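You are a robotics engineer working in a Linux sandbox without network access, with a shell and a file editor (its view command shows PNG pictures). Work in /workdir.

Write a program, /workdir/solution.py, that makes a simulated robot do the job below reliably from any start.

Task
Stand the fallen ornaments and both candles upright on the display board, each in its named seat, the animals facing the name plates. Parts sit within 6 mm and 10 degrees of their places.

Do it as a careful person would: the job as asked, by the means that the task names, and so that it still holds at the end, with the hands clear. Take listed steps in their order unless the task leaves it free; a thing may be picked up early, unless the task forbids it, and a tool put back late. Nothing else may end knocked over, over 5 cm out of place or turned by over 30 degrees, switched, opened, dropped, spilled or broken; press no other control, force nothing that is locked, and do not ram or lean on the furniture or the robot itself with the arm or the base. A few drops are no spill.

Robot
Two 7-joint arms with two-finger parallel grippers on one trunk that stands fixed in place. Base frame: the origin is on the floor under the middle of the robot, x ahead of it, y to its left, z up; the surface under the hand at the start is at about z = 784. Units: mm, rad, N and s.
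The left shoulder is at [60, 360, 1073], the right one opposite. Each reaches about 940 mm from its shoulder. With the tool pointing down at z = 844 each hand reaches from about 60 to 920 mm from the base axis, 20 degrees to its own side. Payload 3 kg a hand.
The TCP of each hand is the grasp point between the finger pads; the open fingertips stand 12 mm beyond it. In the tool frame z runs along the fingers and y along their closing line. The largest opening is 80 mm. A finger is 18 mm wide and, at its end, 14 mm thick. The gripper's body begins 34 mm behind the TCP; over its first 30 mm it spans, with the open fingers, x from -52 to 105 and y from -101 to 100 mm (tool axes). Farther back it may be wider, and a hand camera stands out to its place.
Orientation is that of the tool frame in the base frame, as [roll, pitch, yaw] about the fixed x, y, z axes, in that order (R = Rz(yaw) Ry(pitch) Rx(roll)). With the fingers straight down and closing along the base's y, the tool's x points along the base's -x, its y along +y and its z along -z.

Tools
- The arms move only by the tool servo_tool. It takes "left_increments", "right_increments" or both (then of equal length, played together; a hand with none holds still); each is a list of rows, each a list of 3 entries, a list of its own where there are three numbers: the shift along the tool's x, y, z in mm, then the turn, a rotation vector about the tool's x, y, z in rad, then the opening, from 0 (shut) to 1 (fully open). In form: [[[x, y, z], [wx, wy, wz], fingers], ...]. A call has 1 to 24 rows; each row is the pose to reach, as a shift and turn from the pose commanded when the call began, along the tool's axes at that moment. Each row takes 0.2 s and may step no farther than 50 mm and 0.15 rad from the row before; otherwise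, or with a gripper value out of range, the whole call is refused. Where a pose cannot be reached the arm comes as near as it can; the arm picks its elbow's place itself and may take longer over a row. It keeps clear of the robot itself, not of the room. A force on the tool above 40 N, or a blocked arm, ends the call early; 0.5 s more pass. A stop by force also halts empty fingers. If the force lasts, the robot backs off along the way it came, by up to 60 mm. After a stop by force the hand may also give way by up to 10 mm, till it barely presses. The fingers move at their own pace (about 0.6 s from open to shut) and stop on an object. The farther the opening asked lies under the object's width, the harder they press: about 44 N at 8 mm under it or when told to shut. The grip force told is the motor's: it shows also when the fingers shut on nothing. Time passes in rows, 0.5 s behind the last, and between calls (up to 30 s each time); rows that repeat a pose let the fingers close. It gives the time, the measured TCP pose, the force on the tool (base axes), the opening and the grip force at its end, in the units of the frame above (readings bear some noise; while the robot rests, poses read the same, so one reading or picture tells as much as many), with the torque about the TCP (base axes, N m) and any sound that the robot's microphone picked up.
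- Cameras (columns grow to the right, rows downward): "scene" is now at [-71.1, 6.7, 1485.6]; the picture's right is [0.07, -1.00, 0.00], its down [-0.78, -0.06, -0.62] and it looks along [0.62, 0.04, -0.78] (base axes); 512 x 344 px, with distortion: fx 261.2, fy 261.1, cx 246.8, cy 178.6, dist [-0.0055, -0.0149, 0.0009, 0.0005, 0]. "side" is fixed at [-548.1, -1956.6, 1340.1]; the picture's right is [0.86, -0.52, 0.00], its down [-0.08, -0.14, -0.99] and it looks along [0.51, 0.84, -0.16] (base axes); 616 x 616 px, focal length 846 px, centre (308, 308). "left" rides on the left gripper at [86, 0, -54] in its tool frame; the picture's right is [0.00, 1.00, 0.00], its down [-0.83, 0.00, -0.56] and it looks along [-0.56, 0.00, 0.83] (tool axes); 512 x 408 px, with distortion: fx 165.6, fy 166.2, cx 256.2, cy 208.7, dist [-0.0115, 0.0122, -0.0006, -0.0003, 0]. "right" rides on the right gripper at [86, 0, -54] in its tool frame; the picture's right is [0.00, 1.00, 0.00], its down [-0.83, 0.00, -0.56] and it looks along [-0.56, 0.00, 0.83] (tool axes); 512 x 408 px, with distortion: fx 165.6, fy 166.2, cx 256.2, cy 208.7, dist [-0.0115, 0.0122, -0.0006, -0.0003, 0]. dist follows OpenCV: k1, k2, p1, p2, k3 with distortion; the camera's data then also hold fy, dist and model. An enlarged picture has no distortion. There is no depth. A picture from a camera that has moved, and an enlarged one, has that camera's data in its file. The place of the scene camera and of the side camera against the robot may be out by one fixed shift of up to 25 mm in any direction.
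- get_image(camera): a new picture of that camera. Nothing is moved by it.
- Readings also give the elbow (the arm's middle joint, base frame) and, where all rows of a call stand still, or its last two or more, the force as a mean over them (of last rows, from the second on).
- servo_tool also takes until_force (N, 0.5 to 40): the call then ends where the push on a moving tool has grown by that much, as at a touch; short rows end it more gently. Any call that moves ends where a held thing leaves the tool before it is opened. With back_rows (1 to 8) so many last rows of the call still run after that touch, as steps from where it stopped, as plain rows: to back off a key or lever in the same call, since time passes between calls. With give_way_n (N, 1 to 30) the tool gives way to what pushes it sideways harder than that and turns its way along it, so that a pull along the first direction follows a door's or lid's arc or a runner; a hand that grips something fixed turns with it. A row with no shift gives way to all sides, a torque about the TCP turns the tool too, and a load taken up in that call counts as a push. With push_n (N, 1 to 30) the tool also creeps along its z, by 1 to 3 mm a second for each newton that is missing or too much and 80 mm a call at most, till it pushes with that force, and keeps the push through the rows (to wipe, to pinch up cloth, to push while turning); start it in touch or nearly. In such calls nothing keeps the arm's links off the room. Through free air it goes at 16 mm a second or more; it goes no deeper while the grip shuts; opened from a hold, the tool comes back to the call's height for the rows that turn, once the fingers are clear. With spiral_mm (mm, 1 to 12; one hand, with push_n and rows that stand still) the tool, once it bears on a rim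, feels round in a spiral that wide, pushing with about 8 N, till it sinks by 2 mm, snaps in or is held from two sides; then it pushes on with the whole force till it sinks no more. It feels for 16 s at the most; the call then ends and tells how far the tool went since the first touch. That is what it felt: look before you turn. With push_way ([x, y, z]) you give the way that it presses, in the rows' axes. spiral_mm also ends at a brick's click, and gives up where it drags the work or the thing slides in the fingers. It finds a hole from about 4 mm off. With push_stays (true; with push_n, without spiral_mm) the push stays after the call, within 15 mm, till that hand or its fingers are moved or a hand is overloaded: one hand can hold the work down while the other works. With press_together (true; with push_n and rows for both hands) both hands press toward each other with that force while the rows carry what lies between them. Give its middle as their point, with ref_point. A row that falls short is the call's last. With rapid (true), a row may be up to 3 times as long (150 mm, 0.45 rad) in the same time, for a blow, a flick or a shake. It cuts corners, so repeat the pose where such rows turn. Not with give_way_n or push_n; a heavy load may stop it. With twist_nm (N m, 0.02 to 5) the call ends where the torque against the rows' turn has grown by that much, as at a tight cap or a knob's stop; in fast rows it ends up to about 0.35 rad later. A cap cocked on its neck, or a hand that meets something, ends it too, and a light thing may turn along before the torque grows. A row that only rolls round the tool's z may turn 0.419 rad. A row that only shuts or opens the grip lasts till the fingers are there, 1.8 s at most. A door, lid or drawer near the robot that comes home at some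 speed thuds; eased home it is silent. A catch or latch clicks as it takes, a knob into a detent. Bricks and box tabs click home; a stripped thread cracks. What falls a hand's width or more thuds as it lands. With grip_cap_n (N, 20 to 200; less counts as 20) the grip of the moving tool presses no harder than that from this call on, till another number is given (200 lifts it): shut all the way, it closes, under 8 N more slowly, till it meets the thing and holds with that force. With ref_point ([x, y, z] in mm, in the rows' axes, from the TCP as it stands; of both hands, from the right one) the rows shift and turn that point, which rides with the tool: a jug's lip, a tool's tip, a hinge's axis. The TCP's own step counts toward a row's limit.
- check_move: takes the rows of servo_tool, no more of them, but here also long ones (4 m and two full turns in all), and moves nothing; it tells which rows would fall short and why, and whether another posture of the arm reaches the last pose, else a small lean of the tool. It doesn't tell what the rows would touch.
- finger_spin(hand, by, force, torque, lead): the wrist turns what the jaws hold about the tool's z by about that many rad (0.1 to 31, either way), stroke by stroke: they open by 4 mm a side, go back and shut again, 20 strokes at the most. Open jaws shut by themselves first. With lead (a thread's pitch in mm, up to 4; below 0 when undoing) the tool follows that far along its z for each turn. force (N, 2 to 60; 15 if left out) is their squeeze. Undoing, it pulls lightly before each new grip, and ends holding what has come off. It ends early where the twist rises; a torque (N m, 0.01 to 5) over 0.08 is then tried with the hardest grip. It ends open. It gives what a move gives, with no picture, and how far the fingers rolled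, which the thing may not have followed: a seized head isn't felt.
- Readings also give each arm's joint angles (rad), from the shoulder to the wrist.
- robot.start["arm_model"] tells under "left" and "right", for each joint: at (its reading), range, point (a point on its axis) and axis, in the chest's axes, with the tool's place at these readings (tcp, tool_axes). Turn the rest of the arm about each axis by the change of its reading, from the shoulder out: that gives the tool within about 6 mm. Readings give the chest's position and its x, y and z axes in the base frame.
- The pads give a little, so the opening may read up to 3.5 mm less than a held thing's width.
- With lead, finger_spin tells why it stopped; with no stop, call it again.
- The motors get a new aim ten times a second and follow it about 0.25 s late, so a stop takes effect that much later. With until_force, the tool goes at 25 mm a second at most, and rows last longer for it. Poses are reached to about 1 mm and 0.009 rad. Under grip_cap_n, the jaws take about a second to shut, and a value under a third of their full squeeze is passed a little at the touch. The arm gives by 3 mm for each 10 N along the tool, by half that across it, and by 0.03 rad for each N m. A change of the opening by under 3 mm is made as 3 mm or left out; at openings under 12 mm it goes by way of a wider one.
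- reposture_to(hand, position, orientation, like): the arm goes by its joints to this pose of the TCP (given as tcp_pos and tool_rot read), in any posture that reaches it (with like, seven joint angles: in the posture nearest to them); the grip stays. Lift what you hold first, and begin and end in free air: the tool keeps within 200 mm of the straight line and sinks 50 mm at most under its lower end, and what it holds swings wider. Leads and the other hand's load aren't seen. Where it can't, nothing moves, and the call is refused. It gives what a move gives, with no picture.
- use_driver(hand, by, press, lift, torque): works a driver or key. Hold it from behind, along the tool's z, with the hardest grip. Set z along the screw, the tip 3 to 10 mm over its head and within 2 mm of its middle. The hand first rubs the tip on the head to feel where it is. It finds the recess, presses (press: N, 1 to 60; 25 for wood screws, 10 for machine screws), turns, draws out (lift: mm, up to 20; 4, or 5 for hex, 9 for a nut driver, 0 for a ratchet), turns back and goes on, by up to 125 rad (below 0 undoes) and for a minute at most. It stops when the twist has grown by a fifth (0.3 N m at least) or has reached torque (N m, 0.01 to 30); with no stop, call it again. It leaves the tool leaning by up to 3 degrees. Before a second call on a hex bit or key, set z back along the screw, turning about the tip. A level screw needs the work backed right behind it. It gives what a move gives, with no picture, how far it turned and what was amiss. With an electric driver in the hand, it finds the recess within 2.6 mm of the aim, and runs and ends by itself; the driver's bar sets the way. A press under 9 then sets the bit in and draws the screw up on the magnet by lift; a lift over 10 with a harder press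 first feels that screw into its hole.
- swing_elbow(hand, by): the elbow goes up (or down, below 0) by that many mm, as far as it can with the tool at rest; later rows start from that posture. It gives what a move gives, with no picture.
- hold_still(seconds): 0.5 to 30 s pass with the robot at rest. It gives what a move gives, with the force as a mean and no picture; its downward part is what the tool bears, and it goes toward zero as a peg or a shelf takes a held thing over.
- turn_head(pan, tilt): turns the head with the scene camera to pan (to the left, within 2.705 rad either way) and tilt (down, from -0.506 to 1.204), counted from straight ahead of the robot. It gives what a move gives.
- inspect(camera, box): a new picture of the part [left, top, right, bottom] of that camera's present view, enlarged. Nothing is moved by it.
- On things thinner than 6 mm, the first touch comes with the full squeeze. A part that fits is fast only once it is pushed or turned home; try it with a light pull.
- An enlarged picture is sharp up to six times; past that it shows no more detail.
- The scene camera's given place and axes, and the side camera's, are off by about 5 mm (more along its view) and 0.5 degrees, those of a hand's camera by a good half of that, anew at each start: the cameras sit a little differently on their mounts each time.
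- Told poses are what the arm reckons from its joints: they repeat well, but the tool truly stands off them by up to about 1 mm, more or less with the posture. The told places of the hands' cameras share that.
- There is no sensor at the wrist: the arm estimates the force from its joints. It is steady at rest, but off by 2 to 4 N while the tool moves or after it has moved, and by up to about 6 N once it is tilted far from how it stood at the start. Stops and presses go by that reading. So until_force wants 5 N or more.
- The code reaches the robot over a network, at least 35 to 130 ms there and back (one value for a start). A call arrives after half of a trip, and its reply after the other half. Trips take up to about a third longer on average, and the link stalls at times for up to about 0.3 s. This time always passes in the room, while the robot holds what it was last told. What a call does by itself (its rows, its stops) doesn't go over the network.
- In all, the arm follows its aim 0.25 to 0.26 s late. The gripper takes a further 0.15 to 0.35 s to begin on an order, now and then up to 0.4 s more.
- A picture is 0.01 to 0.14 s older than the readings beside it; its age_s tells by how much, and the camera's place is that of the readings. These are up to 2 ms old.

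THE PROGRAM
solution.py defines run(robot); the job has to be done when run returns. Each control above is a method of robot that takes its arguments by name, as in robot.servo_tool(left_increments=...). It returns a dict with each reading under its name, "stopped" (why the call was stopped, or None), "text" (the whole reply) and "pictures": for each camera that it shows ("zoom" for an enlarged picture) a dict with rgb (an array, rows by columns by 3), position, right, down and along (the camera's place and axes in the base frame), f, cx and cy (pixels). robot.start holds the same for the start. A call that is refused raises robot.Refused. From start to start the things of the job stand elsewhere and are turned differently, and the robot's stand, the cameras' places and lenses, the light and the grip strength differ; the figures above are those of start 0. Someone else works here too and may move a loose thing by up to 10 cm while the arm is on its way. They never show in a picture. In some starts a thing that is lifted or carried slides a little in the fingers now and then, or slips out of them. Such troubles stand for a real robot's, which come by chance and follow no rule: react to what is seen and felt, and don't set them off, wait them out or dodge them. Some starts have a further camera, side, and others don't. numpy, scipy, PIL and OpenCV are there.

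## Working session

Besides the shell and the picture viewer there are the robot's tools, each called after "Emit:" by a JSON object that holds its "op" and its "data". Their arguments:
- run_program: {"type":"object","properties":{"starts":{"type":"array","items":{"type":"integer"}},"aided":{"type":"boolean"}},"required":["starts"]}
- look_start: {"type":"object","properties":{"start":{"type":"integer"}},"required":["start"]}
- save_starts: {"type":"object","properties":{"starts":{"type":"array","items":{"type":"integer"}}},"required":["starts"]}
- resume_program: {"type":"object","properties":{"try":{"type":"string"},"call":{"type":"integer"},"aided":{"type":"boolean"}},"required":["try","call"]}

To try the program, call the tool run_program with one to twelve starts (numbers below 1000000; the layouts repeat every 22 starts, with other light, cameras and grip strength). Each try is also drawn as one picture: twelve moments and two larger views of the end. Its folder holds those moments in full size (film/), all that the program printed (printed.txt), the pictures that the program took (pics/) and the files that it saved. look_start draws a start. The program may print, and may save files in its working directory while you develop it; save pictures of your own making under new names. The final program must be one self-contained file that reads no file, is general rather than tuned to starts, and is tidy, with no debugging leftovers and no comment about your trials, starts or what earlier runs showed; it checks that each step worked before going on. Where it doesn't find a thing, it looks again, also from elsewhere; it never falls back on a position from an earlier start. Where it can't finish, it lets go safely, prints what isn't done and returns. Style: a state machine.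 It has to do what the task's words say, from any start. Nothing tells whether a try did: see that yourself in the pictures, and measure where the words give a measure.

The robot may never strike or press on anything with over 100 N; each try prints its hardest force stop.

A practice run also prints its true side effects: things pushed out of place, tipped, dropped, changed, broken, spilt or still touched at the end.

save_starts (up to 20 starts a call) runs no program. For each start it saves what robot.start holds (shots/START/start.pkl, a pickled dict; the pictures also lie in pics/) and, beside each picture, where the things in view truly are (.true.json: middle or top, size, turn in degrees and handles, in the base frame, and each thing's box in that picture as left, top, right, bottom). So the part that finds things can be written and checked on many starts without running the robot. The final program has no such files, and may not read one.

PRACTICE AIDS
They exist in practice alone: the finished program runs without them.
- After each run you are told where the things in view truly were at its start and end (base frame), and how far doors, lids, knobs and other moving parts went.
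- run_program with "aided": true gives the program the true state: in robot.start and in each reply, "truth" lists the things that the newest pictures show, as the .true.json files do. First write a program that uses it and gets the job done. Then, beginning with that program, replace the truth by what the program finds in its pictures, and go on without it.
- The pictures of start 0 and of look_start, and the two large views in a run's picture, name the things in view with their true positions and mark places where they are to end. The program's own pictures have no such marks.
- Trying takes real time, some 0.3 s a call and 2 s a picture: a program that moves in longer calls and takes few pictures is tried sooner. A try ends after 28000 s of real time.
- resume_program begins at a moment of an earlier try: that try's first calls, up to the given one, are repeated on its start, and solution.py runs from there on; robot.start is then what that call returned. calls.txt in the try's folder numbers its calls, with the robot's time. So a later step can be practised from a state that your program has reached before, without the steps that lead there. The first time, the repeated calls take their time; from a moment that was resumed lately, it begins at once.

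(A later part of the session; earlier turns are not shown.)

```bash
cd /workdir; cat src/50_camera.py src/52_board.py src/54_finder.py
```

```text
# ------------------------------------------------------------------- cameras

# A tone is (brightness against the picture's median, redness, blueness), all logarithmic: mean and spread.
TABLE_TONE = np.array([0, 0.01, -0.11])
COLOURS = {
    "ochre": ((-0.3, 0.27, -0.75), (0.5, 0.08, 0.18)), "brown": ((-0.9, 0.43, -0.45), (0.4, 0.09, 0.13)),
    "gold": ((-0.1, 0.25, -0.68), (0.6, 0.12, 0.22)), "orange": ((-0.1, 0.76, -0.85), (0.5, 0.17, 0.2)),
    "green": ((-0.3, -0.42, -0.23), (0.45, 0.09, 0.09)), "slate": ((-0.35, -0.09, 0.05), (0.4, 0.045, 0.05)),
    "black": ((-1.3, -0.02, -0.02), (0.3, 0.07, 0.07)), "white": ((0.4, -0.04, -0.01), (0.45, 0.035, 0.04)),
    "grey": ((-0.4, -0.05, -0.01), (0.4, 0.035, 0.04)), "leaf": ((-0.7, -0.35, -0.6), (0.6, 0.2, 0.3)),
    "pale": ((0.5, 0.01, -0.1), (0.4, 0.06, 0.12))}
SURROUNDINGS = (
    ((0, 0.01, -0.1), (0.45, 0.035, 0.045)),      # table and tray
    ((-0.2, 0.22, -0.18), (0.4, 0.08, 0.07)),     # wood
    ((-0.4, -0.2, -0.12), (0.4, 0.06, 0.05)),     # felt
    ((0.5, 0.08, -0.32), (0.4, 0.05, 0.08)),      # name plates
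    ((0, 0, -0.2), (1.5, 0.8, 0.8)))              # anything else


def camera_frame(picture):
    axes = np.array([picture["right"], picture["down"], picture["along"]]).T
    return pose(Rotation.from_matrix(axes).as_matrix(), picture["position"])


class View:
    """An undistorted picture, with the parts of the robot that stood in its way."""

    def __init__(self, camera, picture, boxes, balls):
        self.camera, self.boxes, self.balls = camera, Boxes(boxes), balls
        self.told = camera_frame(picture)
        self.focal, self.middle = picture["f"], np.array([picture["cx"], picture["cy"]]) - 0.5
        self.size = np.array(picture["rgb"].shape[1::-1])
        red, green, blue = np.log(cv2.GaussianBlur(picture["rgb"].astype(np.float32), (0, 0), 0.8) + 10).transpose(2, 0, 1)
        self.tones = np.dstack([(red + green + blue) / 3, red - green, blue - green])
        self.tints = {}

    def tint(self, colour):
        """The chance that each pixel shows this colour and not the surroundings."""
        def likelihood(mean, spread):
            return np.exp(-0.5 * (((tones - mean) / spread) ** 2).sum(2)) / np.prod(spread)

        if colour not in self.tints:
            tones = cv2.resize(self.tones, None, fx=0.5, fy=0.5, interpolation=cv2.INTER_AREA) - self.camera.cast
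            tones[..., 0] -= np.median(tones[..., 0])
            tones = np.maximum(tones, (-1.4, -0.7, -0.9))
            own = likelihood(*COLOURS[colour])
            chance = own / (own + sum(likelihood(*other) for other in SURROUNDINGS))
            self.tints[colour] = cv2.resize(chance.astype(np.float32), tuple(self.size))
        return self.tints[colour]

    @property
    def frame(self):
        return self.told @ self.camera.error

    @property
    def eye(self):
        return self.frame[:3, 3]

    @property
    def distance(self):
        """About how far off the table is in the middle of the picture."""
        return (self.eye[2] - TABLE_HEIGHT - 20) / max(-self.frame[2, 2], 0.4)

    def pixels(self, points):
        seen = apply(inverse(self.frame), points.reshape(-1, 3))
        pixels = seen[:, :2] / np.maximum(seen[:, 2:], 1e-3) * self.focal + self.middle
        return pixels.reshape(points.shape[:-1] + (2,))

    def inside(self, points):
        pixels = self.pixels(points)
        return ((pixels > 1) & (pixels < self.size - 2)).all(-1)

    def sample(self, image, points):
        """The image's values at a grid of points (rows, columns, 3)."""
        pixels = np.clip(self.pixels(points), -9, 9999).astype(np.float32)
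        return cv2.remap(image, pixels[..., 0], pixels[..., 1], cv2.INTER_LINEAR, borderMode=cv2.BORDER_REPLICATE)

    def sees(self, points, screens=()):
        """Which points are in the picture and hidden neither by the robot nor by the given balls."""
        flat, eye = points.reshape(-1, 3), self.eye
        balls = np.vstack([self.balls, *screens])
        centres, ranges = balls[:, :3] - eye, np.linalg.norm(flat - eye, axis=1, keepdims=True)
        along = ((flat - eye) / ranges) @ centres.T
        covered = ((centres ** 2).sum(1) - along ** 2 < (balls[:, 3] + 1) ** 2) & (along > 0) & (along < ranges)
        return (self.inside(flat) & ~covered.any(1) & ~self.boxes.cut(eye, flat, 1.5)).reshape(points.shape[:-1])

    def edges(self, points, normals, reach, signed=None):
        """How far along each normal the nearest clear edge lies, and how clear it is (0 to 1).

        Without 'signed' any change of tone counts; with it, only a rise of that mix of the tones.
        """
        pixel = np.linalg.norm(points - self.eye, axis=1).mean() / self.focal
        step = max(0.2, pixel / 2)
        count = math.ceil(reach / step) + 4
        offsets = np.arange(-count, count + 1) * step
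        rays = points[:, None] + normals[:, None] * offsets[:, None]
        slopes = ndimage.gaussian_filter1d(self.sample(self.tones, rays), 2, axis=1, order=1) * 5
        if signed is None:
            strength = np.linalg.norm(slopes * (1, 2.5, 2), axis=2)
        else:
            strength = np.maximum(np.einsum("nsk,nk->ns", slopes, signed), 0)
        best = (strength * np.exp(-0.5 * (offsets / reach) ** 2))[:, 4:-4].argmax(1) + 4
        before, peak, after = (strength[np.arange(len(points)), best + k] for k in (-1, 0, 1))
        found = offsets[best] + step * np.clip(0.5 * (before - after) / np.minimum(before - 2 * peak + after, -1e-9), -1, 1)
        usable = self.inside(rays[:, [0, -1]]).all(1) & (np.abs(found) < reach)
        return found, np.minimum(peak / 0.15, 1) * usable


class Camera:
    """The head's camera or a hand's, with the error of its mount as far as that is known."""

    def __init__(self, cell, name):
        self.cell, self.name, self.hand = cell, name, cell.hands.get(name)
        self.error, self.cast = np.eye(4), np.zeros(3)
        self.adopt(cell.robot.start["pictures"][name])

    def adopt(self, picture):
        self.mount = inverse(self.hand.tool) @ camera_frame(picture) if self.hand else camera_frame(picture)
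        self.focal, self.middle = picture["f"], np.array([picture["cx"], picture["cy"]])
        self.size = np.array(picture["rgb"].shape[1::-1])

    @property
    def frame(self):
        return (self.hand.tool @ self.mount if self.hand else self.mount) @ self.error

    def look(self, balls=None):
        """An enlarged picture of the given balls, or the whole picture."""
        low, high = np.zeros(2), self.size
        if balls is not None:
            balls = move_balls(inverse(self.frame), np.array(balls, float).reshape(-1, 4))
            rim = (balls[:, None, :3] + balls[:, None, 3:] * np.vstack([np.eye(3), -np.eye(3)])).reshape(-1, 3)
            pixels = np.clip(rim[:, :2] / np.maximum(rim[:, 2:], 5) * self.focal + self.middle, 0, self.size)
            half = self.size * max(1 / 12, (np.ptp(pixels, axis=0) / self.size).max() / 2)
            middle = np.clip((pixels.min(0) + pixels.max(0)) / 2, half, self.size - half)
            low, high = middle - half, middle + half
        reply = self.cell.call("inspect", camera=self.name, box=[int(round(edge)) for edge in (*low, *high)])
        boxes, balls = [], []
        for hand in self.cell.hands.values():
            gripper = Gripper.at(hand.width)
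            boxes += (gripper.in_view if hand is self.hand else gripper.boxes).moved(hand.tool)
            balls += hand.solid(gripper=False)[1]
        return View(self, reply["pictures"]["zoom"], boxes, np.vstack(balls))


def sensitivity(frame, points, normals):
    """How far each point moves along its normal for a small twist in the given frame."""
    normals = normals @ frame[:3, :3]
    return np.hstack([normals, np.cross(apply(inverse(frame), points), normals)])


def robust(offsets, clearness, reach, worth):
    """Weights for the edges of one picture, which together count as so many independent ones."""
    weights = clearness / (1 + (offsets / (0.35 * reach)) ** 2)
    return np.sqrt(weights * min(1.0, worth / max(weights.sum(), 1e-9)))


# --------------------------------------------------------- finding the board

WOOD_RISES, LIGHT_FALLS = np.array([0, 2.0, 0]), np.array([-0.6, 0, 0])


def border(centre, half, is_round=False):
    """Points on the border of a rectangle or circle of the board, with their outward normals."""
    if is_round:
        angles = np.arange(40) * math.pi / 20
        normals = np.column_stack([np.cos(angles), np.sin(angles), 0 * angles])
        return centre + normals * half[0], normals
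    sides = [(normal, along * t) for normal, along in ((X, Y), (-X, Y), (Y, X), (-Y, X)) for t in np.linspace(-0.75, 0.75, 10)]
    normals, spread = np.array(sides).transpose(1, 0, 2)
    return centre + (normals + spread) * (*half, 0), normals


def board_edges(board, eye, seats=SEATS):
    """Borders of the name plates and of the felt that shows in the seats: points, normals and kinds of edge."""
    points, normals, kinds = [], [], []
    for seat in seats:
        rim, outward = border(seat.centre, seat.half, seat.round)
        wall_shows = ((apply(inverse(board), eye) - rim) * outward).sum(1) < 0
        plate, around = border(np.array([PLATE_X, seat.centre[1], 0]), PLATE_HALF)
        points += [rim - np.outer(wall_shows, Z * POCKET_DEPTH), plate]
        normals += [outward, around]
        kinds += [WOOD_RISES] * len(rim) + [LIGHT_FALLS] * len(plate)
    points, normals = apply(board, np.vstack(points)), np.vstack(normals) @ board[:3, :3].T
    return points, unit(np.cross(np.cross(Z, normals), eye - points)), np.array(kinds)


def match_board(view, near, reach, yaws, cell_size):
    """The board's frame where its drawing fits the picture best, and the correlation there."""
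    def grid(half):
        x, y = np.meshgrid(*[np.arange(-n, n + 1) * cell_size for n in (half // cell_size)], indexing="ij")
        return np.dstack([x, y, 0 * x])

    drawn = grid(BOARD_HALF + 14)
    drawing = np.zeros(drawn.shape[:2] + (2,), np.float32)
    drawing[(np.abs(drawn[..., :2]) < BOARD_HALF).all(2)] = (0.4, 0.2)
    for seat in SEATS:
        offset = (drawn - seat.centre)[..., :2] / seat.half
        drawing[np.linalg.norm(offset, 2 if seat.round else np.inf, axis=2) < 1] = (-0.2, 0)
        drawing[(np.abs(drawn[..., :2] - (PLATE_X, seat.centre[1])) < PLATE_HALF).all(2)] = (0.1, 0.35)
    ground, best = grid(BOARD_HALF + 14 + reach), (-1, None)
    for yaw in yaws:
        frame = near @ pose(turn(Z, yaw))
        points = apply(frame, ground.reshape(-1, 3)).reshape(ground.shape)
        seen = view.inside(points).astype(np.float32)
        tones = view.sample(view.tones, points)
        tones = np.dstack([tones[..., 1], -tones[..., 2] - 0.1]) * seen[..., None]
        product, energy, drawn_energy = (cv2.matchTemplate(a, b, cv2.TM_CCORR) for a, b in (
            (tones, drawing), ((tones ** 2).sum(2), np.ones_like(drawing[..., 0])), (seen, (drawing ** 2).sum(2))))
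        scores = product / np.sqrt(np.abs(energy * drawn_energy) + 0.01 * (drawing ** 2).sum() ** 2)
        row, column = np.unravel_index(scores.argmax(), scores.shape)
        if scores.max() > best[0]:
            best = scores.max(), frame @ pose(None, ground[row, column] - drawn[0, 0])
    return best[1], best[0]


def calibrate(board, views, board_play, camera_play, screens=()):
    """Fits the board's frame and the cameras' errors to the edges in all views.

    A play says how far (mm, then rad) each is expected to be off. Returns the board and the share of edges met.
    """
    cameras = list(dict.fromkeys(view.camera for view in views))
    before = [camera.error for camera in cameras]
    plays = np.concatenate([board_play] + [camera_play] * len(cameras) + [(0.4,) * 3 + (0.001,) * 3] * len(views))
    first, change = board, np.zeros(len(plays))
    for reach in (8, 5, 3, 2, 2, 1.5):
        rows, wanted, met = [np.diag(1 / plays)], [-change / plays], []
        for number, view in enumerate(views):
            points, normals, kinds = board_edges(board, view.eye)
            seen = view.sees(points, screens)
            if seen.sum() < 20:
                continue
            points, normals = points[seen], normals[seen]
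            offsets, clearness = view.edges(points, normals, reach, kinds[seen])
            row = np.zeros((len(points), len(plays)))
            row[:, :6] = sensitivity(board, points, normals)
            own = 6 * (1 + len(cameras) + number)
            for column in (6 + 6 * cameras.index(view.camera), own):
                row[:, column:column + 6] = -sensitivity(view.frame, points, normals)
            offsets -= row[:, own:own + 6] @ change[own:own + 6]
            weights = robust(offsets, clearness, reach, 80) / 0.3
            rows.append(row * weights[:, None])
            wanted.append(offsets * weights)
            met.append((clearness > 0.5) & (np.abs(offsets) < 1))
        change += np.linalg.lstsq(np.vstack(rows), np.concatenate(wanted), rcond=None)[0]
        board = first @ twist(change[:6])
        for camera, error, part in zip(cameras, before, change[6:].reshape(-1, 6)):
            camera.error = error @ twist(part)
    return board, np.concatenate(met).mean() if met else 0.0


# -------------------------------------------------------- finding the things

LYING_PLAY = np.array([30, 30, 2.5, 0.1, 0.1, 0.5])
HELD_PLAY = np.array([3, 0.6, 3, 0.05, 0.15, 0.03])


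def fit(shape, guess, views, play, axes=np.eye(3), screens=(), reaches=(6, 4, 3, 2, 1.5, 1.2)):
    """Moves a thing from the guess until its outline lies on the edges in the views.

    The play says how far it may be off along and about the given axes (mm, then rad).
    """
    pivot, frame, change = pose(axes, apply(guess, shape.centre)), guess, np.zeros(6)
    for reach in reaches:
        rows, wanted = [np.diag(1 / play)], [-change / play]
        for view in views:
            points, normals, _ = visible_outline(shape, frame, view, screens)
            if len(points) > 10:
                offsets, clearness = view.edges(points, normals, reach)
                weights = robust(offsets, clearness, reach, 40) / (0.3 if view.camera.hand else 1.0)
                rows.append(sensitivity(shifted(pivot, axes @ change[:3]), points, normals) * weights[:, None])
                wanted.append(offsets * weights)
        change += np.linalg.lstsq(np.vstack(rows), np.concatenate(wanted), rcond=None)[0]
        frame = pivot @ twist(change) @ inverse(pivot) @ guess
    return frame


def visible_outline(shape, frame, view, screens):
    if np.linalg.norm(apply(frame, shape.centre) - view.eye) < shape.radius + 5:
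        return np.zeros((0, 3)), np.zeros((0, 3)), np.zeros(0, int)
    points, normals, parts = shape.outline(frame, view.eye)
    leaves = move_balls(frame, shape.foliage)
    seen = view.sees(points, [*screens, leaves])
    return points[seen], normals[seen], parts[seen]


def agreement(shape, frame, view, screens=()):
    """How well the picture bears out a pose, from 0 to 1: by edges on the outline and by colour within it."""
    points, normals, parts = visible_outline(shape, frame, view, screens)
    if len(points) < 25:
        return 0.0
    offsets, clearness = view.edges(points, normals, 2.5)
    on_edges = np.mean(np.minimum(1, 1.5 * clearness) * np.exp(-0.5 * (offsets / 0.8) ** 2))
    if shape.sign == "leaf":
        leaves = apply(frame, shape.foliage[:, :3])
        leaves = leaves[view.sees(leaves)]
        coloured = min(1, 1.5 * view.sample(view.tint("leaf"), leaves[None]).mean()) if len(leaves) else on_edges
    else:
        signed = np.array([colour == shape.sign for colour, _ in shape.parts] + [False])[parts]
        across = points[signed, None] + normals[signed, None] * np.array([[-4], [-2], [3], [6]])
        coloured = (view.sample(view.tint(shape.sign), across) @ (0.5, 0.5, -0.4, -0.4)).mean() if signed.sum() > 5 else on_edges
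    return float((0.65 * on_edges + 0.35 * coloured) * min(1, len(points) / 70))


def spots(view, shape, count):
    """Sight lines to the places where the picture has most of the shape's sign colour."""
    size = 0.3 * view.focal * (150 if shape.sign == "leaf" else shape.least_width) / view.distance
    chance = cv2.GaussianBlur(cv2.resize(view.tint(shape.sign), None, fx=0.25, fy=0.25, interpolation=cv2.INTER_AREA), (0, 0), size / 4)
    peaks = np.argwhere((chance == ndimage.maximum_filter(chance, int(size) + 3)) & (chance > 0.15))
    peaks = peaks[np.argsort(-chance[tuple(peaks.T)])][:count]
    rays = np.column_stack([(peaks[:, ::-1] * 4 + 1.5 - view.middle) / view.focal, np.ones(len(peaks))])
    return unit(rays) @ view.frame[:3, :3].T


def slopes_doubled(image, full):
    """Edge directions with doubled angles, so that their sense does not count; edges of 'full' strength give 1."""
    across, down = (cv2.Sobel(image, cv2.CV_32F, *way).reshape(image.shape[:2] + (-1,)) / 8 for way in ((1, 0), (0, 1)))
    doubled = np.dstack([(across ** 2 - down ** 2).sum(2), (2 * across * down).sum(2)])
    return doubled / (np.linalg.norm(doubled, axis=2, keepdims=True) + full ** 2)


def sketch(shape, local, scale, half):
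    """Draws the thing as seen along z: for each pixel, the number of the part that shows (0 for none)."""
    corners = shape.silhouettes(local, 16)[0]
    pieces = [(one[:, 2].mean(), number + 1, one) for number, one in enumerate(corners)]
    pieces += [(0, len(corners) + 2, rim) for rim in shape.disc_rims(local, np.zeros(3))]
    circle = np.array([(math.cos(angle), math.sin(angle), 0) for angle in np.arange(10) * math.pi / 5])
    pieces += [(ball[2], len(corners) + 1, ball[:3] + circle * ball[3]) for ball in move_balls(local, shape.foliage)]
    drawing = np.zeros((2 * half + 1,) * 2, np.uint8)
    for _, number, one in sorted(pieces, key=lambda piece: -piece[0]):
        pixels = one[:, :2] / np.maximum(one[:, 2:], 5) * scale + half
        cv2.fillConvexPoly(drawing, (pixels * 8).astype(np.int32), number, shift=3)
    return drawing


def guesses(view, shape, ray, ground, screens, count=6):
    """The resting poses about a sight line whose sketches match the picture best."""
    def on_ray(frame, ray):
        sign = apply(frame, shape.sign_centre)
        return shifted(frame, view.eye + ray * (sign[2] - view.eye[2]) / ray[2] - sign)

    leafy = shape.sign == "leaf"
    cell_size, slack = (4.0, 20) if leafy else (2.0, 13)
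    half = int((np.linalg.norm(shape.balls[:, :3] - shape.sign_centre, axis=1) + shape.balls[:, 3]).max() / cell_size) + 5
    sight, distance = looking(view.eye, view.eye + ray), (ground + (90 if leafy else 20) - view.eye[2]) / ray[2]
    steps = np.arange(-half - slack, half + slack + 1) * cell_size
    plane = np.dstack([*np.meshgrid(steps, steps), np.full((len(steps),) * 2, distance)])
    plane = apply(sight, plane.reshape(-1, 3)).reshape(plane.shape)
    seen = view.sees(plane, screens).astype(np.float32)
    blur = max(0.5, 0.4 * cell_size * view.focal / distance)
    colours = [colour for colour, _ in shape.parts] + [shape.sign] + ["pale"] * bool(shape.discs)
    tints = {colour: view.sample(cv2.GaussianBlur(view.tint(colour), (0, 0), blur), plane) for colour in set(colours)}
    gains = {colour: (tint - 0.35) * seen * (1 if colour == shape.sign else 0.4) for colour, tint in tints.items()}
    tones = view.sample(cv2.GaussianBlur(view.tones, (0, 0), blur), plane) * np.float32((1, 2.5, 2))
    slopes = slopes_doubled(tones, 0.06) * seen[..., None]
    numbers = {colour: np.array([False] + [one == colour for one in colours], np.float32) for colour in gains}
    found = []
    for rest in shape.rests:
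        for yaw in range(0, 360 // (shape.folds if abs(rest[2, 2]) > 0.99 and not leafy else 1), 10):
            frame = on_ray(shape.resting(turn(Z, yaw) @ rest, Z * ground), ray)
            drawing = sketch(shape, inverse(sight) @ frame, distance / cell_size, half)
            body = ((drawing > 0) & (drawing != len(shape.parts) + 1)).astype(np.float32)
            contour = slopes_doubled(cv2.GaussianBlur(body, (0, 0), 0.9), 0.15)
            scores = cv2.matchTemplate(slopes, contour, cv2.TM_CCORR) * (6 if leafy else 1)
            for colour, gain in gains.items():
                scores += cv2.matchTemplate(gain, numbers[colour][drawing], cv2.TM_CCORR)
            row, column = np.unravel_index(scores.argmax(), scores.shape)
            found.append((scores.max(), on_ray(frame, plane[row + half, column + half] - view.eye)))
    chosen = []
    for _, frame in sorted(found, key=lambda one: -one[0]):
        if len(chosen) < count and all(np.greater(difference(frame, other, shape.centre), (8, 14)).any() for other in chosen):
            chosen.append(frame)
    return chosen
```

View /workdir/start0/pics/000_scene.png

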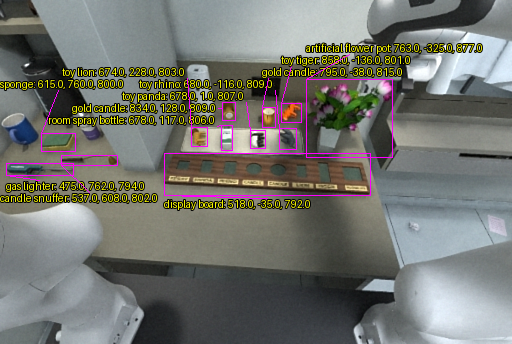

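```bash
cd /workdir; cat tools/run.sh dev/offline.py dev/fake.py dev/minicell.py dev/e4.py; ls runs/007_start0 runs/007_start0/pics | head -80; cat shots/0/*.true.json | head -100
```

```text
#!/bin/bash
# usage: tools/run.sh script.py args : runs the script after all modules and the offline helpers
f=$1; shift; cat /workdir/src/*.py /workdir/dev/offline.py /workdir/dev/fake.py $f > /tmp/all_$$.py; OMP_NUM_THREADS=1 OPENBLAS_NUM_THREADS=1 python3 /tmp/all_$$.py "$@"
import pickle,sys,time,json,glob
sys.path.insert(0,'/workdir/tools')
from grid import grid
np.set_printoptions(precision=2,suppress=True,linewidth=200)
class OffCam:
    def __init__(s,name): s.name=name; s.error=np.eye(4); s.cast=np.zeros(3); s.hand=name in HANDS
def old_views(run,cams):
    out=[]
    for p in pickle.load(open(f'/workdir/runs/{run}/shots.pkl','rb')):
        if p['cam'] not in cams: continue
        boxes=[]
        for h,T,w in (('left',p['TL'],p['wl']),('right',p['TR'],p['wr'])): boxes+=(Gripper.at(w).in_view if h==p['cam'] else Gripper.at(w).boxes).moved(T)
        v=View(cams[p['cam']],p,boxes,np.vstack([move_balls(T,WRIST_BALLS) for T in (p['TL'],p['TR'])])); v.tag=p['tag']; v.rgb=p['rgb']; out.append(v)
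    return out
def draw(v,pts,size=320,zoom=True,cols=None):
    uv=v.pixels(pts)
    if not len(uv): return np.zeros((size,size,3),np.uint8)
    c=(uv.min(0)+uv.max(0))/2; k=size/(np.ptp(uv,axis=0).max()*1.3)
    if not zoom: c=v.size/2; k=size/v.size.max()
    M=np.array([[k,0,size/2-k*c[0]],[0,k,size/2-k*c[1]]])
    im=cv2.warpAffine(v.rgb[:,:,::-1].copy(),M,(size,size),flags=cv2.INTER_CUBIC); im=cv2.convertScaleAbs(im,alpha=110/max(im.mean(),50))
    for i,u in enumerate(uv@M[:,:2].T+M[:,2]): cv2.circle(im,tuple((u*8).astype(int)),5,(255,0,255) if cols is None or cols[i] else (0,255,0),-1,cv2.LINE_AA,3)
    return im
def six(T): return np.r_[T[:3,3],Rotation.from_matrix(T[:3,:3]).as_euler('xyz',degrees=True)]
import pickle
class FakeRefused(Exception): pass
class FakeRobot:
    Refused=FakeRefused
    def __init__(s,n):
        s.start=pickle.load(open(f'/workdir/shots/{n}/start.pkl','rb'))
        import json; s.start['truth']=json.load(open(f'/workdir/shots/{n}/pics/000_scene.true.json'))['things']
        s.r={k:v for k,v in s.start.items() if k not in('pictures','truth','arm_model')}; s.r['stopped']=None
        ch=pose(np.array(s.start['chest axes']).T,s.start['chest position']); s.arm={h:Arm(s.start['arm_model'][h],ch) for h in HANDS}; s.trace=[]
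    def T(s,h): return pose(Rotation.from_euler('xyz',s.r[h+'_tool_rot']).as_matrix(),s.r[h+'_tcp_pos'])
    def set(s,h,T,q):
        s.r[h+'_tcp_pos']=T[:3,3].tolist(); s.r[h+'_tool_rot']=Rotation.from_matrix(T[:3,:3]).as_euler('xyz').tolist(); s.r[h+'_joint angles']=list(q)
    def reposture_to(s,hand,position,orientation,like):
        s.r['time_s']+=1+np.abs(np.array(like)-s.r[hand+'_joint angles']).max()/.6; s.trace.append((hand,np.round(position)))
        s.set(hand,pose(Rotation.from_euler('xyz',orientation).as_matrix(),position),like); return dict(s.r)
    def servo_tool(s,left_increments=None,right_increments=None,**kw):
        for h,rows in (('left',left_increments),('right',right_increments)):
            if rows:
                T=s.T(h)@twist(np.r_[rows[-1][0],rows[-1][1]]); q=s.arm[h].follow(np.array(s.r[h+'_joint angles']),T[None]); s.r['time_s']+=.5+.2*len(rows)
                if q is not None: s.set(h,T,q[0])
                s.r[h+'_width']=80*rows[-1][2]
        return dict(s.r)
    def get_image(s,**k): return dict(s.r)
    inspect=get_image

class Thing:
    def __init__(s,name): s.name=name; s.shape=SHAPES[name]; s.pose=None
class Cell:
    def __init__(s,robot):
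        s.robot=robot; s.readings=dict(robot.start); s.hands={n:Hand(s,n) for n in HANDS}
        c=[t for t in robot.start['truth'] if 'board' in t['name']][0]['centre']; s.board=pose(None,(c[0],c[1],801)); s.things=[]
    def call(s,name,**kw):
        try: r=getattr(s.robot,name)(**kw)
        except s.robot.Refused as e: raise Trouble(str(e))
        s.readings.update(r); return r
    def obstacles(s,hand,without=(),other=True):
        boxes=[(s.board,a,b) for a,b in FURNITURE]+[(np.eye(4),a,b) for a,b in ROBOT_BODY[:1]]; balls=[move_balls(t.pose,t.shape.balls) for t in s.things if t not in without and t.pose is not None]
        if other:
            b,c=hand.other.solid(); boxes+=b; balls+=c
        return Obstacles(boxes,balls)
def go(h,T,obst=None):
    q,c=h.arm.postures(T[None]); c=c[0]+0.05*np.abs(q[0]-h.joints).sum(1); q=q[0][c.argmin()]
    print('go',h.name,T[:3,3].round(),c.min().round(2),q.round(2)); h.travel(q,T,obst); print('   dq',abs(h.joints-q).max().round(2))
np.set_printoptions(precision=2,suppress=True,linewidth=200)
def mutual(a,b):
    rel=inverse(a.tool)@b.tool
    return min(min(A.boxes.distance(apply(rel,B.fine_points[:,:3])).min(),B.boxes.distance(apply(inverse(rel),A.fine_points[:,:3])).min()) for A,B in ((Gripper.at(a.width),Gripper.at(b.opening)),(Gripper.at(a.width+8),Gripper.at(b.width))))
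def run(robot):
    c=Cell(robot); L,R=c.hands['left'],c.hands['right']
    s=SHAPES['panda']; G=s.grasps; P=s.resting(turn(X,-104),(0,0,0))
    low=lambda g,P:apply(P@g.tool,Gripper.at(g.opening).points[:,:3])[:,2].min()
    picks=[g for g in G if low(g,P)>2.5 and (P@g.tool)[0,0]<0]; st=[g for g in G if low(g,np.eye(4))>6 and g.tool[0,3]>15]
    m,a,b=max(((mutual(a,b),a,b) for a in picks for b in st),key=lambda r:r[0]); print(m,a.tool,b.tool)
    best=[]
    for yaw in range(0,360,30):
        for roll in (-104,-80,-60,-40):
            for pitch in(-30,0):
                T=pose(turn(Z,yaw)@turn(Y,pitch)@turn(X,roll),(360,0,930)); best.append(T)
    best=np.array(best); ca=R.arm.postures(best@a.tool)[1].min(1); cb=L.arm.postures(best@b.tool)[1].min(1)
    side=apply(best@b.tool,(0,0,-200))[:,1]-apply(best@a.tool,(0,0,-200))[:,1]
    k=np.argmin(ca+cb-side/200); T=best[k]; print(k,ca[k],cb[k],side[k])
    R.open(a.width); L.open(b.opening)
    go(R,T@a.tool); go(L,backed(T@b.tool,90)); robot.get_image(camera='scene')
    for d in (50,30,15,5,0,-3,-6,-9,-12):
        tg=backed(T@b.tool,d)
        try: hit=L.line(tg,touch=6)
        except Trouble as e: print('trouble',e, c.readings['text'][-400:]); hit=True
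        print(d,hit,np.array(difference(L.tool,tg)),np.array(difference(R.tool,T@a.tool)),L.reading('contact_force'))
        if d==0 or hit: robot.inspect(camera='scene',box=[200,150,340,260]); robot.get_image(camera='left')
        if hit: break
runs/007_start0:
calls.txt
film
film.png
log.txt
pics
printed.txt
shots.pkl
solution.py

runs/007_start0/pics:
000_left.json
000_left.png
000_right.json
000_right.png
000_scene.json
000_scene.png
000_side.json
000_side.png
002_zoom.json
002_zoom.png
003_zoom.json
003_zoom.png
004_zoom.json
004_zoom.png
007_zoom.json
007_zoom.png
008_zoom.json
008_zoom.png
009_zoom.json
009_zoom.png
010_zoom.json
010_zoom.png
012_zoom.json
012_zoom.png
013_zoom.json
013_zoom.png
014_zoom.json
014_zoom.png
016_zoom.json
016_zoom.png
017_zoom.json
017_zoom.png
019_zoom.json
019_zoom.png
020_zoom.json
020_zoom.png
023_zoom.json
023_zoom.png
024_zoom.json
024_zoom.png
025_zoom.json
025_zoom.png
045_zoom.json
045_zoom.png
050_zoom.json
050_zoom.pngcat: 'shots/0/*.true.json': No such file or directory
```

View /workdir/start0/pics/000_side.png

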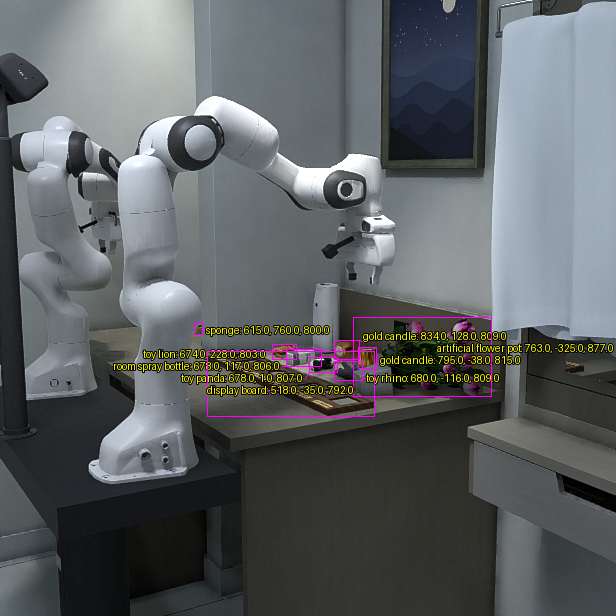

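```bash
cd /workdir; cat > /tmp/a.py <<'E'
for run in ('006_start0','007_start0'):
    P=pickle.load(open(f'/workdir/runs/{run}/shots.pkl','rb'))
    print(run,[(i,p['cam'],p['tag']) for i,p in enumerate(P)])
d=pickle.load(open('/workdir/tools/poses0.pkl','rb')); print(type(d), d.keys() if hasattr(d,'keys') else [type(x) for x in d])
print(open('/workdir/tools/grid.py').read())
print(open('/workdir/shots/0/pics/000_scene.true.json').read()[:2500])
E
tools/run.sh /tmp/a.py; cat runs/007_start0/log.txt | head -40
```

```text
006_start0 [(0, 'right', 'board'), (1, 'right', 'board'), (2, 'right', 'board'), (3, 'right', 'board'), (4, 'right', 'board'), (5, 'left', 'board'), (6, 'left', 'board'), (7, 'left', 'board'), (8, 'left', 'board'), (9, 'left', 'board'), (10, 'scene', 'board'), (11, 'scene', 'board'), (12, 'scene', 'board'), (13, 'scene', 'board'), (14, 'left', 'toy lion'), (15, 'left', 'toy lion'), (16, 'left', 'toy lion'), (17, 'left', 'room spray bottle'), (18, 'left', 'room spray bottle'), (19, 'left', 'room spray bottle'), (20, 'right', 'toy panda'), (21, 'right', 'toy panda'), (22, 'right', 'toy rhino'), (23, 'right', 'toy rhino'), (24, 'right', 'toy rhino')]
007_start0 [(0, 'right', 'tiger'), (1, 'right', 'pot'), (2, 'right', 'flowers'), (3, 'right', 'tiger'), (4, 'right', 'pot'), (5, 'right', 'flowers'), (6, 'right', 'candles'), (7, 'right', 'tiger'), (8, 'right', 'pot'), (9, 'right', 'flowers'), (10, 'right', 'tiger'), (11, 'right', 'pot'), (12, 'right', 'flowers'), (13, 'right', 'candles'), (14, 'right', 'tiger'), (15, 'right', 'pot'), (16, 'right', 'flowers'), (17, 'side', 'touch'), (18, 'side', 'touch')]
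<class 'tuple'> [<class 'dict'>, <class 'dict'>]
import sys,cv2,numpy as np,pickle
def grid(ims,cols,out,cell=None,labels=None):
    H=max(i.shape[0] for i in ims);W=max(i.shape[1] for i in ims)
    if cell: 
        k=cell/W; ims=[cv2.resize(i,None,fx=k,fy=k,interpolation=cv2.INTER_AREA if k<1 else cv2.INTER_CUBIC) for i in ims];H=max(i.shape[0] for i in ims);W=max(i.shape[1] for i in ims)
    rows=-(-len(ims)//cols);G=np.zeros((rows*H,cols*W,3),np.uint8)
    for k,i in enumerate(ims):
        y,x=k//cols*H,k%cols*W;G[y:y+i.shape[0],x:x+i.shape[1]]=i
        cv2.putText(G,str(labels[k] if labels else k),(x+3,y+15),0,0.5,(0,255,255),1)
    cv2.imwrite(out,G)
if __name__=='__main__':
    sh=pickle.load(open(sys.argv[1]+'/shots.pkl','rb'))
    idx=eval(sys.argv[4]) if len(sys.argv)>4 else range(len(sh))
    grid([sh[i]['rgb'][:,:,::-1] for i in idx],int(sys.argv[2]),'viz/m.png',int(sys.argv[3]),[f"{i} {sh[i].get('tag','')}" for i in idx])

{"time_s": 0.0, "things": [{"name": "room spray bottle", "centre": [678.0, 117.0, 806.0], "size": [36.0, 36.0, 108.0], "yaw": -84.0, "tilt": 90, "foot_top_z": [788.0, 824.0], "box": [221, 125, 232, 150]}, {"name": "toy panda", "centre": [678.0, 1.0, 807.0], "size": [89.0, 36.0, 57.0], "yaw": -1.0, "tilt": 103, "foot_top_z": [780.0, 833.0], "box": [250, 130, 265, 148]}, {"name": "toy rhino", "centre": [680.0, -116.0, 809.0], "size": [103.0, 40.0, 55.0], "yaw": -170.0, "tilt": 119, "foot_top_z": [772.0, 845.0], "box": [279, 128, 296, 149]}, {"name": "gold candle", "centre": [834.0, 128.0, 809.0], "size": [51.0, 51.0, 62.0], "yaw": -79.0, "tilt": 89, "foot_top_z": [780.0, 837.0], "box": [222, 102, 235, 120]}, {"name": "gold candle", "centre": [795.0, -38.0, 815.0], "size": [51.0, 51.0, 62.0], "yaw": -87.0, "tilt": 0, "foot_top_z": [784.0, 846.0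], "box": [262, 107, 275, 127]}, {"name": "toy lion", "centre": [674.0, 228.0, 803.0], "size": [102.0, 34.0, 62.0], "yaw": 7.0, "tilt": 85, "foot_top_z": [783.0, 824.0], "box": [191, 127, 207, 146]}, {"name": "toy tiger", "centre": [858.0, -136.0, 801.0], "size": [140.0, 35.0, 60.0], "yaw": 158.0, "tilt": 87, "foot_top_z": [782.0, 820.0], "box": [281, 103, 301, 122]}, {"name": "artificial flower pot", "centre": [763.0, -325.0, 877.0], "size": [278.0, 215.0, 326.0], "yaw": -104.0, "tilt": 84, "foot_top_z": [752.0, 1001.0], "box": [306, 79, 392, 157]}, {"name": "lighter trigger", "centre": [472.0, 793.0, 794.0], "handles": [[472.0, 789.0, 794.0]], "moves": "slides", "axis": [0.0, 1.0, 0.0], "now": -0.0, "shut_open": [0.0, 7.0]}, {"name": "gas lighter", "centre": [475.0, 762.0, 794.0], "size": [235.0, 43.0, 20.0], "yaw": -90.0, "tilt": 0, "foot_top_z": [784.0, 804.0], "box": [6, 163, 73, 175]}, {"name": "candle snuffer", "centre": [537.0, 608.0, 802.0], "size": [204.0, 27.0, 36.0], "yaw": -88.0, "tilt": 0, "foot_top_z": [784.0, 820.0], "box": [61, 155, 117, 165]}, {"name": "display board", "centre": [518.0, -35.0, 792.0], "size": [680.0, 130.0, 17.0], "yaw": -90.0, "tilt": 0, "foot_top_z": [784.0, 801.0], "box": [164, 153, 370, 195]}, {"name": "sponge", "centre": [615.0, 760.0, 800.0], "corners": [[651.0, 720.0, 787.0], [639.0, 808.0, 787.0], [579.0, 800.0, 801.0], [592.0, 711.0, 813.0]], "top_z": 816.0, "box": [41, 133, 75, 151]}]}
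goto right [ 760. -150. 1080.] dt 3.1 None dq 0.048 err 0.2 0.004 fk [ 0.1 -0.6  1. ] [0.26 0.86 0.05 0.71 0.01 1.73 0.29]
goto right [ 700. -100. 1080.] dt 2.8 None dq 0.025 err 0.7 0.004 fk [0.2 0.1 0.1] [ 0.35  0.26  0.03  1.81  0.06  0.73 -0.18]
goto right [ 700. -300. 1100.] dt 2.7 None dq 0.057 err 0.6 0.004 fk [ 0.2  0.6 -0.6] [ 0.21  0.15 -0.06  1.87 -0.32  0.91  1.01]
goto right [ 620.  -30. 1000.] dt 2.2 None dq 0.012 err 0.7 0.003 fk [-0.2  0.4 -0.7] [ 0.71  0.3  -0.05  1.97 -1.04  0.84  1.91]
goto right [ 600. -450. 1000.] dt 5.6 None dq 0.03 err 0.6 0.005 fk [-0.1  1.  -0.2] [ 1.32 -0.62 -1.58  2.41  0.27  0.43 -1.46]
goto right [ 530. -250. 1000.] dt 3.8 None dq 0.003 err 0.5 0.003 fk [-0.1 -0.2  0.2] [ 0.23 -0.1  -0.    2.39 -0.    0.85  0.23]
```

```bash
cd /workdir; python3 tools/grid.py runs/007_start0 3 512 "[1,4,8,11,15,16]" && echo ok
```

```text
ok
```

View /workdir/viz/m.png

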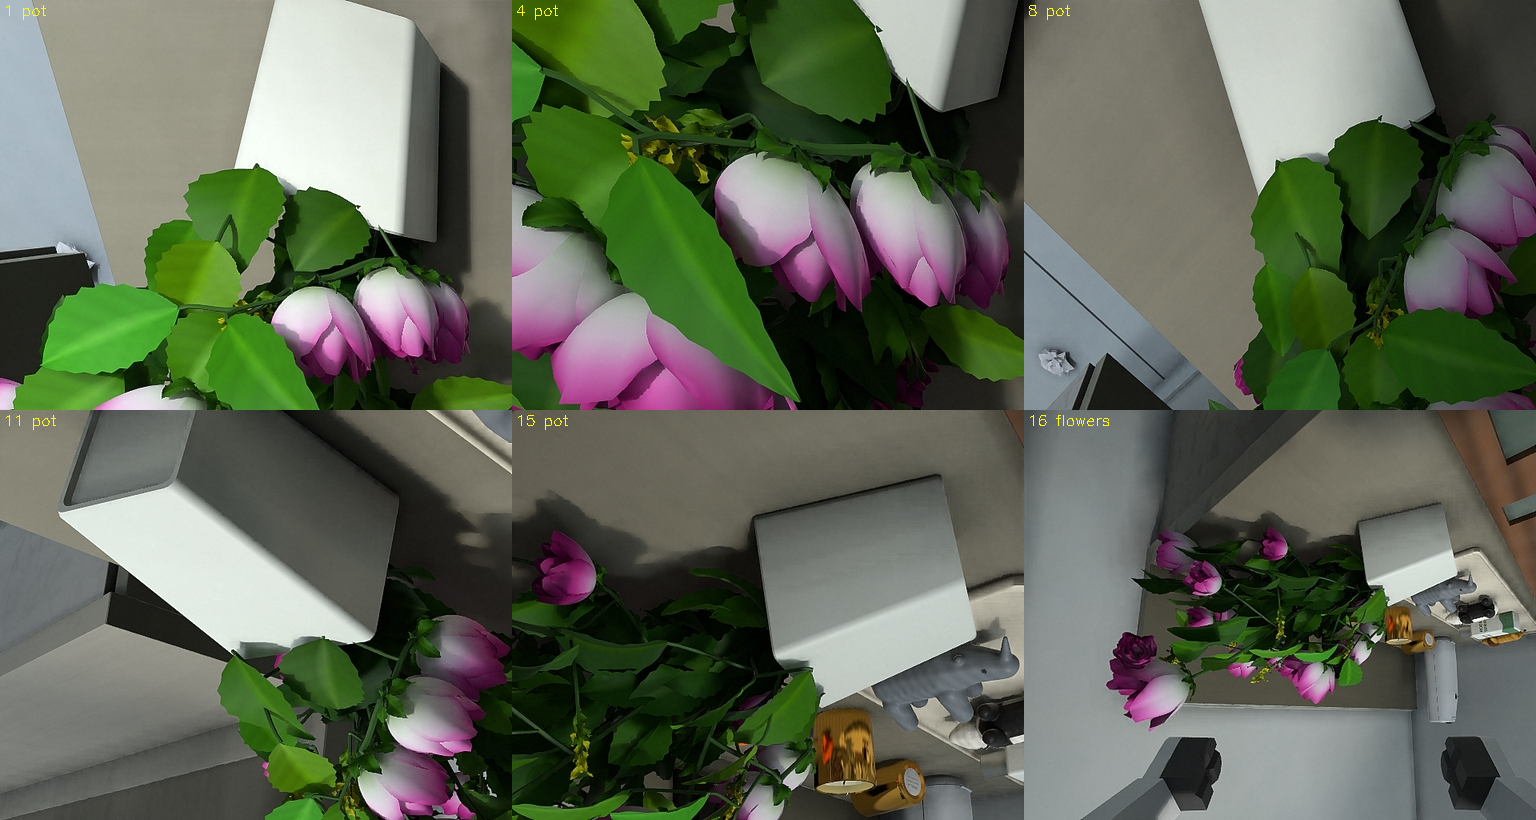

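```bash
cd /workdir; cat > tools/build.sh <<'E'
#!/bin/bash
# usage: tools/build.sh [dev files] : solution.py from the modules and optional dev files
cat /workdir/src/*.py "$@" > /workdir/solution.py; python3 -m py_compile /workdir/solution.py && wc -l /workdir/solution.py
E
chmod +x tools/build.sh
cat > dev/common.py <<'E'

import pickle
np.set_printoptions(precision=2,suppress=True,linewidth=200)
def six(T): return np.r_[T[:3,3],Rotation.from_matrix(T[:3,:3]).as_euler('xyz',degrees=True)]
def go(h,T,obst=None):
    q,c=h.arm.postures(T[None]); c=c[0]+0.05*np.abs(q[0]-h.joints).sum(1)
    c=c+1e3*(h.gap(q[0],obst or h.cell.obstacles(h),h.width)<0); q=q[0][c.argmin()]
    h.travel(q,T,obst); print('go',h.name,T[:3,3].round(),c.min().round(2),q.round(2),'dq',abs(h.joints-q).max().round(2))
def cell0(robot):
    c=Cell(robot); c.board=pose(None,(518,-35,801))
    P,E=pickle.load(open('/workdir/tools/poses0.pkl','rb'))
    return c,P,E
E
cat > /tmp/a.py <<'E'
P,E=pickle.load(open('/workdir/tools/poses0.pkl','rb'))
for k,v in P.items(): print(k,six(v))
for k,v in E.items(): print(k,six(v))
E
tools/run.sh /tmp/a.py
```

```text
Traceback (most recent call last):
  File "/tmp/all_2379.py", line 1226, in <module>
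    for k,v in P.items(): print(k,six(v))
                                  ~~~^^^
  File "/tmp/all_2379.py", line 1200, in six
    def six(T): return np.r_[T[:3,3],Rotation.from_matrix(T[:3,:3]).as_euler('xyz',degrees=True)]
                             ~^^^^^^
TypeError: list indices must be integers or slices, not tuple
```

```bash
cd /workdir; cat > /tmp/a.py <<'E'
P,E=pickle.load(open('/workdir/tools/poses0.pkl','rb'))
for k,v in P.items(): print(k,[six(np.array(x)) if np.ndim(x)==2 else x for x in v])
for k,v in E.items(): print(k,six(v))
E
tools/run.sh /tmp/a.py
```

```text
lion [array([670.37, 196.86, 800.42, -85.62,  -0.91,   6.9 ])]
panda [array([ 663.88,  -26.88,  813.47, -104.77,   -1.7 ,   -0.79])]
rhino [array([ 689.06,  -90.63,  820.85, -119.31,   -6.03, -169.93])]
tiger [array([ 850.81, -165.05,  799.7 ,   88.19,    0.32,  159.27])]
spray [array([625.25, 111.3 , 804.62, -89.38,   2.58, -83.66])]
candle [array([794.57, -38.34, 784.36,   0.22,   1.34,   0.36]), array([803.63, 121.83, 807.57, -87.77,   0.32, -79.67])]
flowers [array([ 623.12, -248.27,  812.27,   -3.  ,   84.3 ,  -17.72])]
left [ 1.59 -0.01  0.08  0.08 -0.03  0.27]
right [ 2.19  3.09 -3.39  0.23 -0.16  0.21]
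scene [ 37.37  27.53 -14.74   1.76  -2.38  -0.33]
```

```bash
cd /workdir; cat > dev/e5.py <<'E'
def run(robot):
    c,P,E=cell0(robot); L,R=c.hands['left'],c.hands['right']
    for t in c.things: t.pose=P[t.name].pop()
    c.freshener.pose=pose(None,(860,240,784))
    pot=c.things[-1]
    phi=12; g=tool_pose(np.array([-20.,0,30]),turn(Y,-phi)@X,Y)
    if g[2,0]>0: g=g@pose(turn(Z,180))
    print(g)
    T=pot.pose@g
    go(R,backed(T,70)@pose(None,(25,0,0)))
    def pic():
        robot.get_image(camera='right'); robot.inspect(camera='side',box=[330,290,490,450])
    pic()
    R.line(backed(T,25)); print(R.line(T,touch=6),difference(R.tool,T),R.reading('contact_force')); pic()
    c.call('hold_still',seconds=.5); print('F0',R.reading('contact_force'),R.reading('wrist_torque'))
    c.call('servo_tool',grip_cap_n=60,right_increments=[[[0,0,0],[0,0,0],0.0]]); R.fingers=0
    print(R.width,R.reading('gripper_force'),R.reading('contact_force'))
    R.load,R.load_pose=pot,inverse(R.tool)@pot.pose; pot.pose=None
    R.line(shifted(T,(-10,0,70)),step=12); c.call('hold_still',seconds=1); print('F1',R.reading('contact_force'),R.reading('wrist_torque'),R.width); pic()
    S=c.board@pose(turn(Z,90),SEATS[-1].centre-Z*6)@g
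    go(R,shifted(S,(0,-20,70))); c.call('hold_still',seconds=1); print('F2',R.reading('contact_force'),R.reading('wrist_torque'),R.width); pic()
    R.line(shifted(S,(0,0,15))); pic()
    print(R.line(shifted(S,(0,0,-3)),touch=7),(R.tool-S)[:3,3],R.reading('contact_force'),R.reading('wrist_torque')); pic()
    R.load=None; R.open(80); R.line(shifted(R.tool,(0,-60,0))); pic()
    for ph,z in((12,825),(0,825),(20,825)):
        gg=tool_pose(np.array([-20.,0,30]),turn(Y,-ph)@X,Y)
        if gg[2,0]>0: gg=gg@pose(turn(Z,180))
        S=c.board@pose(turn(Z,90),SEATS[-1].centre-Z*6)@gg
        R.line(shifted(S,(0,-70,0))); R.line(shifted(S,(-190,-70,0))); R.line(shifted(S,(-190,-20,0)))
        print(ph,R.line(shifted(S,(-190,50,0)),touch=6),(R.tool-S)[:3,3],R.reading('contact_force'),R.reading('wrist_torque')); robot.inspect(camera='side',box=[230,350,390,510])
        R.line(shifted(S,(-190,-70,0)))
E
tools/build.sh dev/common.py dev/e5.py
```

```text
1219 /workdir/solution.py
```

Emit:
{"op": "run_program", "data": {"starts": [0], "aided": true}}

```text
start 0: the program crashed; ended at 21 s after 19 calls; force stops 1, the hardest at 48 N; side effects: flower pot is still touched; picture: runs/010_start0/film.png
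truly, at the start (base frame, mm): room spray bottle middle [678.0, 117.0, 806.0], turned -84.0 degrees; toy panda middle [678.0, 1.0, 807.0], turned -1.0 degrees; toy rhino middle [680.0, -116.0, 809.0], turned -170.0 degrees; gold candle middle [834.0, 128.0, 809.0], turned -79.0 degrees; gold candle middle [795.0, -38.0, 815.0], turned -87.0 degrees; toy lion middle [674.0, 228.0, 803.0], turned 7.0 degrees; toy tiger middle [858.0, -136.0, 801.0], turned 158.0 degrees; artificial flower pot middle [763.0, -325.0, 877.0], turned -104.0 degrees; lighter trigger middle [472.0, 793.0, 794.0], slid to -0.0 (shut 0.0, open 7.0); gas lighter middle [475.0, 762.0, 794.0], turned -90.0 degrees; candle snuffer middle [537.0, 608.0, 802.0], turned -88.0 degrees; display board middle [518.0, -35.0, 792.0], turned -90.0 degrees; sponge middle [615.0, 760.0, 800.0]
truly, at the end (base frame, mm): room spray bottle middle [678.0, 117.0, 806.0], turned -84.0 degrees; toy panda middle [678.0, 1.0, 807.0], turned -1.0 degrees; toy rhino middle [680.0, -116.0, 809.0], turned -170.0 degrees; gold candle middle [834.0, 128.0, 809.0], turned -79.0 degrees; gold candle middle [795.0, -38.0, 815.0], turned -87.0 degrees; toy lion middle [674.0, 228.0, 803.0], turned 7.0 degrees; toy tiger middle [858.0, -136.0, 801.0], turned 158.0 degrees; artificial flower pot middle [573.0, -388.0, 1020.0], turned 1.0 degrees; display board middle [518.0, -35.0, 792.0], turned -90.0 degrees; lighter trigger middle [472.0, 793.0, 794.0], slid to -0.0 (shut 0.0, open 7.0); gas lighter middle [475.0, 762.0, 794.0], turned -90.0 degrees; candle snuffer middle [537.0, 608.0, 802.0], turned -88.0 degrees; sponge middle [615.0, 760.0, 800.0]
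truly, parts that move: lighter trigger slides from 0 (shut) to 7 (open) mm: -0 at the start, -0 to -0 on the way, -0 at the end; socket switch turns from -6 (shut) to 6 (open) degrees: -6 at the start, -6 to -6 on the way, -6 at the end
[[  0.21   0.     0.98 -20.  ]
 [  0.     1.     0.     0.  ]
 [ -0.98   0.     0.21  30.  ]
 [  0.     0.     0.     1.  ]]
go right [ 607. -243.  894.] 0.23 [ 0.24  0.24 -0.04  2.36 -0.45  0.3   0.87] dq 0.01
False (0.8437883352252433, 0.36269587177438567) [-0.3, 0.9, 2.3]
F0 [-0.3, 0.9, 2.3] [0.02, 0.17, -0.26]
63.2 44.0 [-0.5, 1.0, 1.7]
F1 [-0.2, 1.3, -2.6] [0.02, 0.22, -0.19] 63.2
go right [ 529. -372.  895.] 0.78 [-0.53  0.72  0.04  2.02  1.18  1.93 -2.76] dq 0.02
F2 [1.1, 1.8, -1.6] [-0.05, -0.2, -0.25] 63.2
Traceback (most recent call last):
  File "solution.py", line 1210, in run
    R.line(shifted(S,(0,0,15))); pic()
    ~~~~~~^^^^^^^^^^^^^^^^^^^^^
  File "solution.py", line 708, in line
    self.check(reply)
    ~~~~~~~~~~^^^^^^^
  File "solution.py", line 693, in check
    raise Trouble(reply["stopped"])
<run_path>.Trouble: stopped in row 3 (right hand): the force on the tool passed its limit at 48 N (the readings are from after the stop); the commanded pose is now the measured one
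```

```bash
cd /workdir; tail -5 runs/010_start0/calls.txt | cut -c1-400; ls runs/010_start0/pics; python3 - <<'E'
import sys,glob,cv2
sys.path.insert(0,'tools')
from grid import grid
f=sorted(glob.glob('runs/010_start0/pics/*.png'))[4:]
ims=[cv2.resize(cv2.imread(x),(400,340)) for x in f]
grid(ims,4,'viz/m.png',None,[x[-13:] for x in f]); print('ok')
E
```

```text
15 18.0 s reposture_to
16 19.6 s hold_still
17 19.6 s get_image
18 19.7 s inspect
19 20.8 s servo_tool
000_left.json
000_left.png
000_right.json
000_right.png
000_scene.json
000_scene.png
000_side.json
000_side.png
002_right.json
002_right.png
003_zoom.json
003_zoom.png
006_right.json
006_right.png
007_zoom.json
007_zoom.png
013_right.json
013_right.png
014_zoom.json
014_zoom.png
020_right.json
020_right.png
021_zoom.json
021_zoom.png
ok
```

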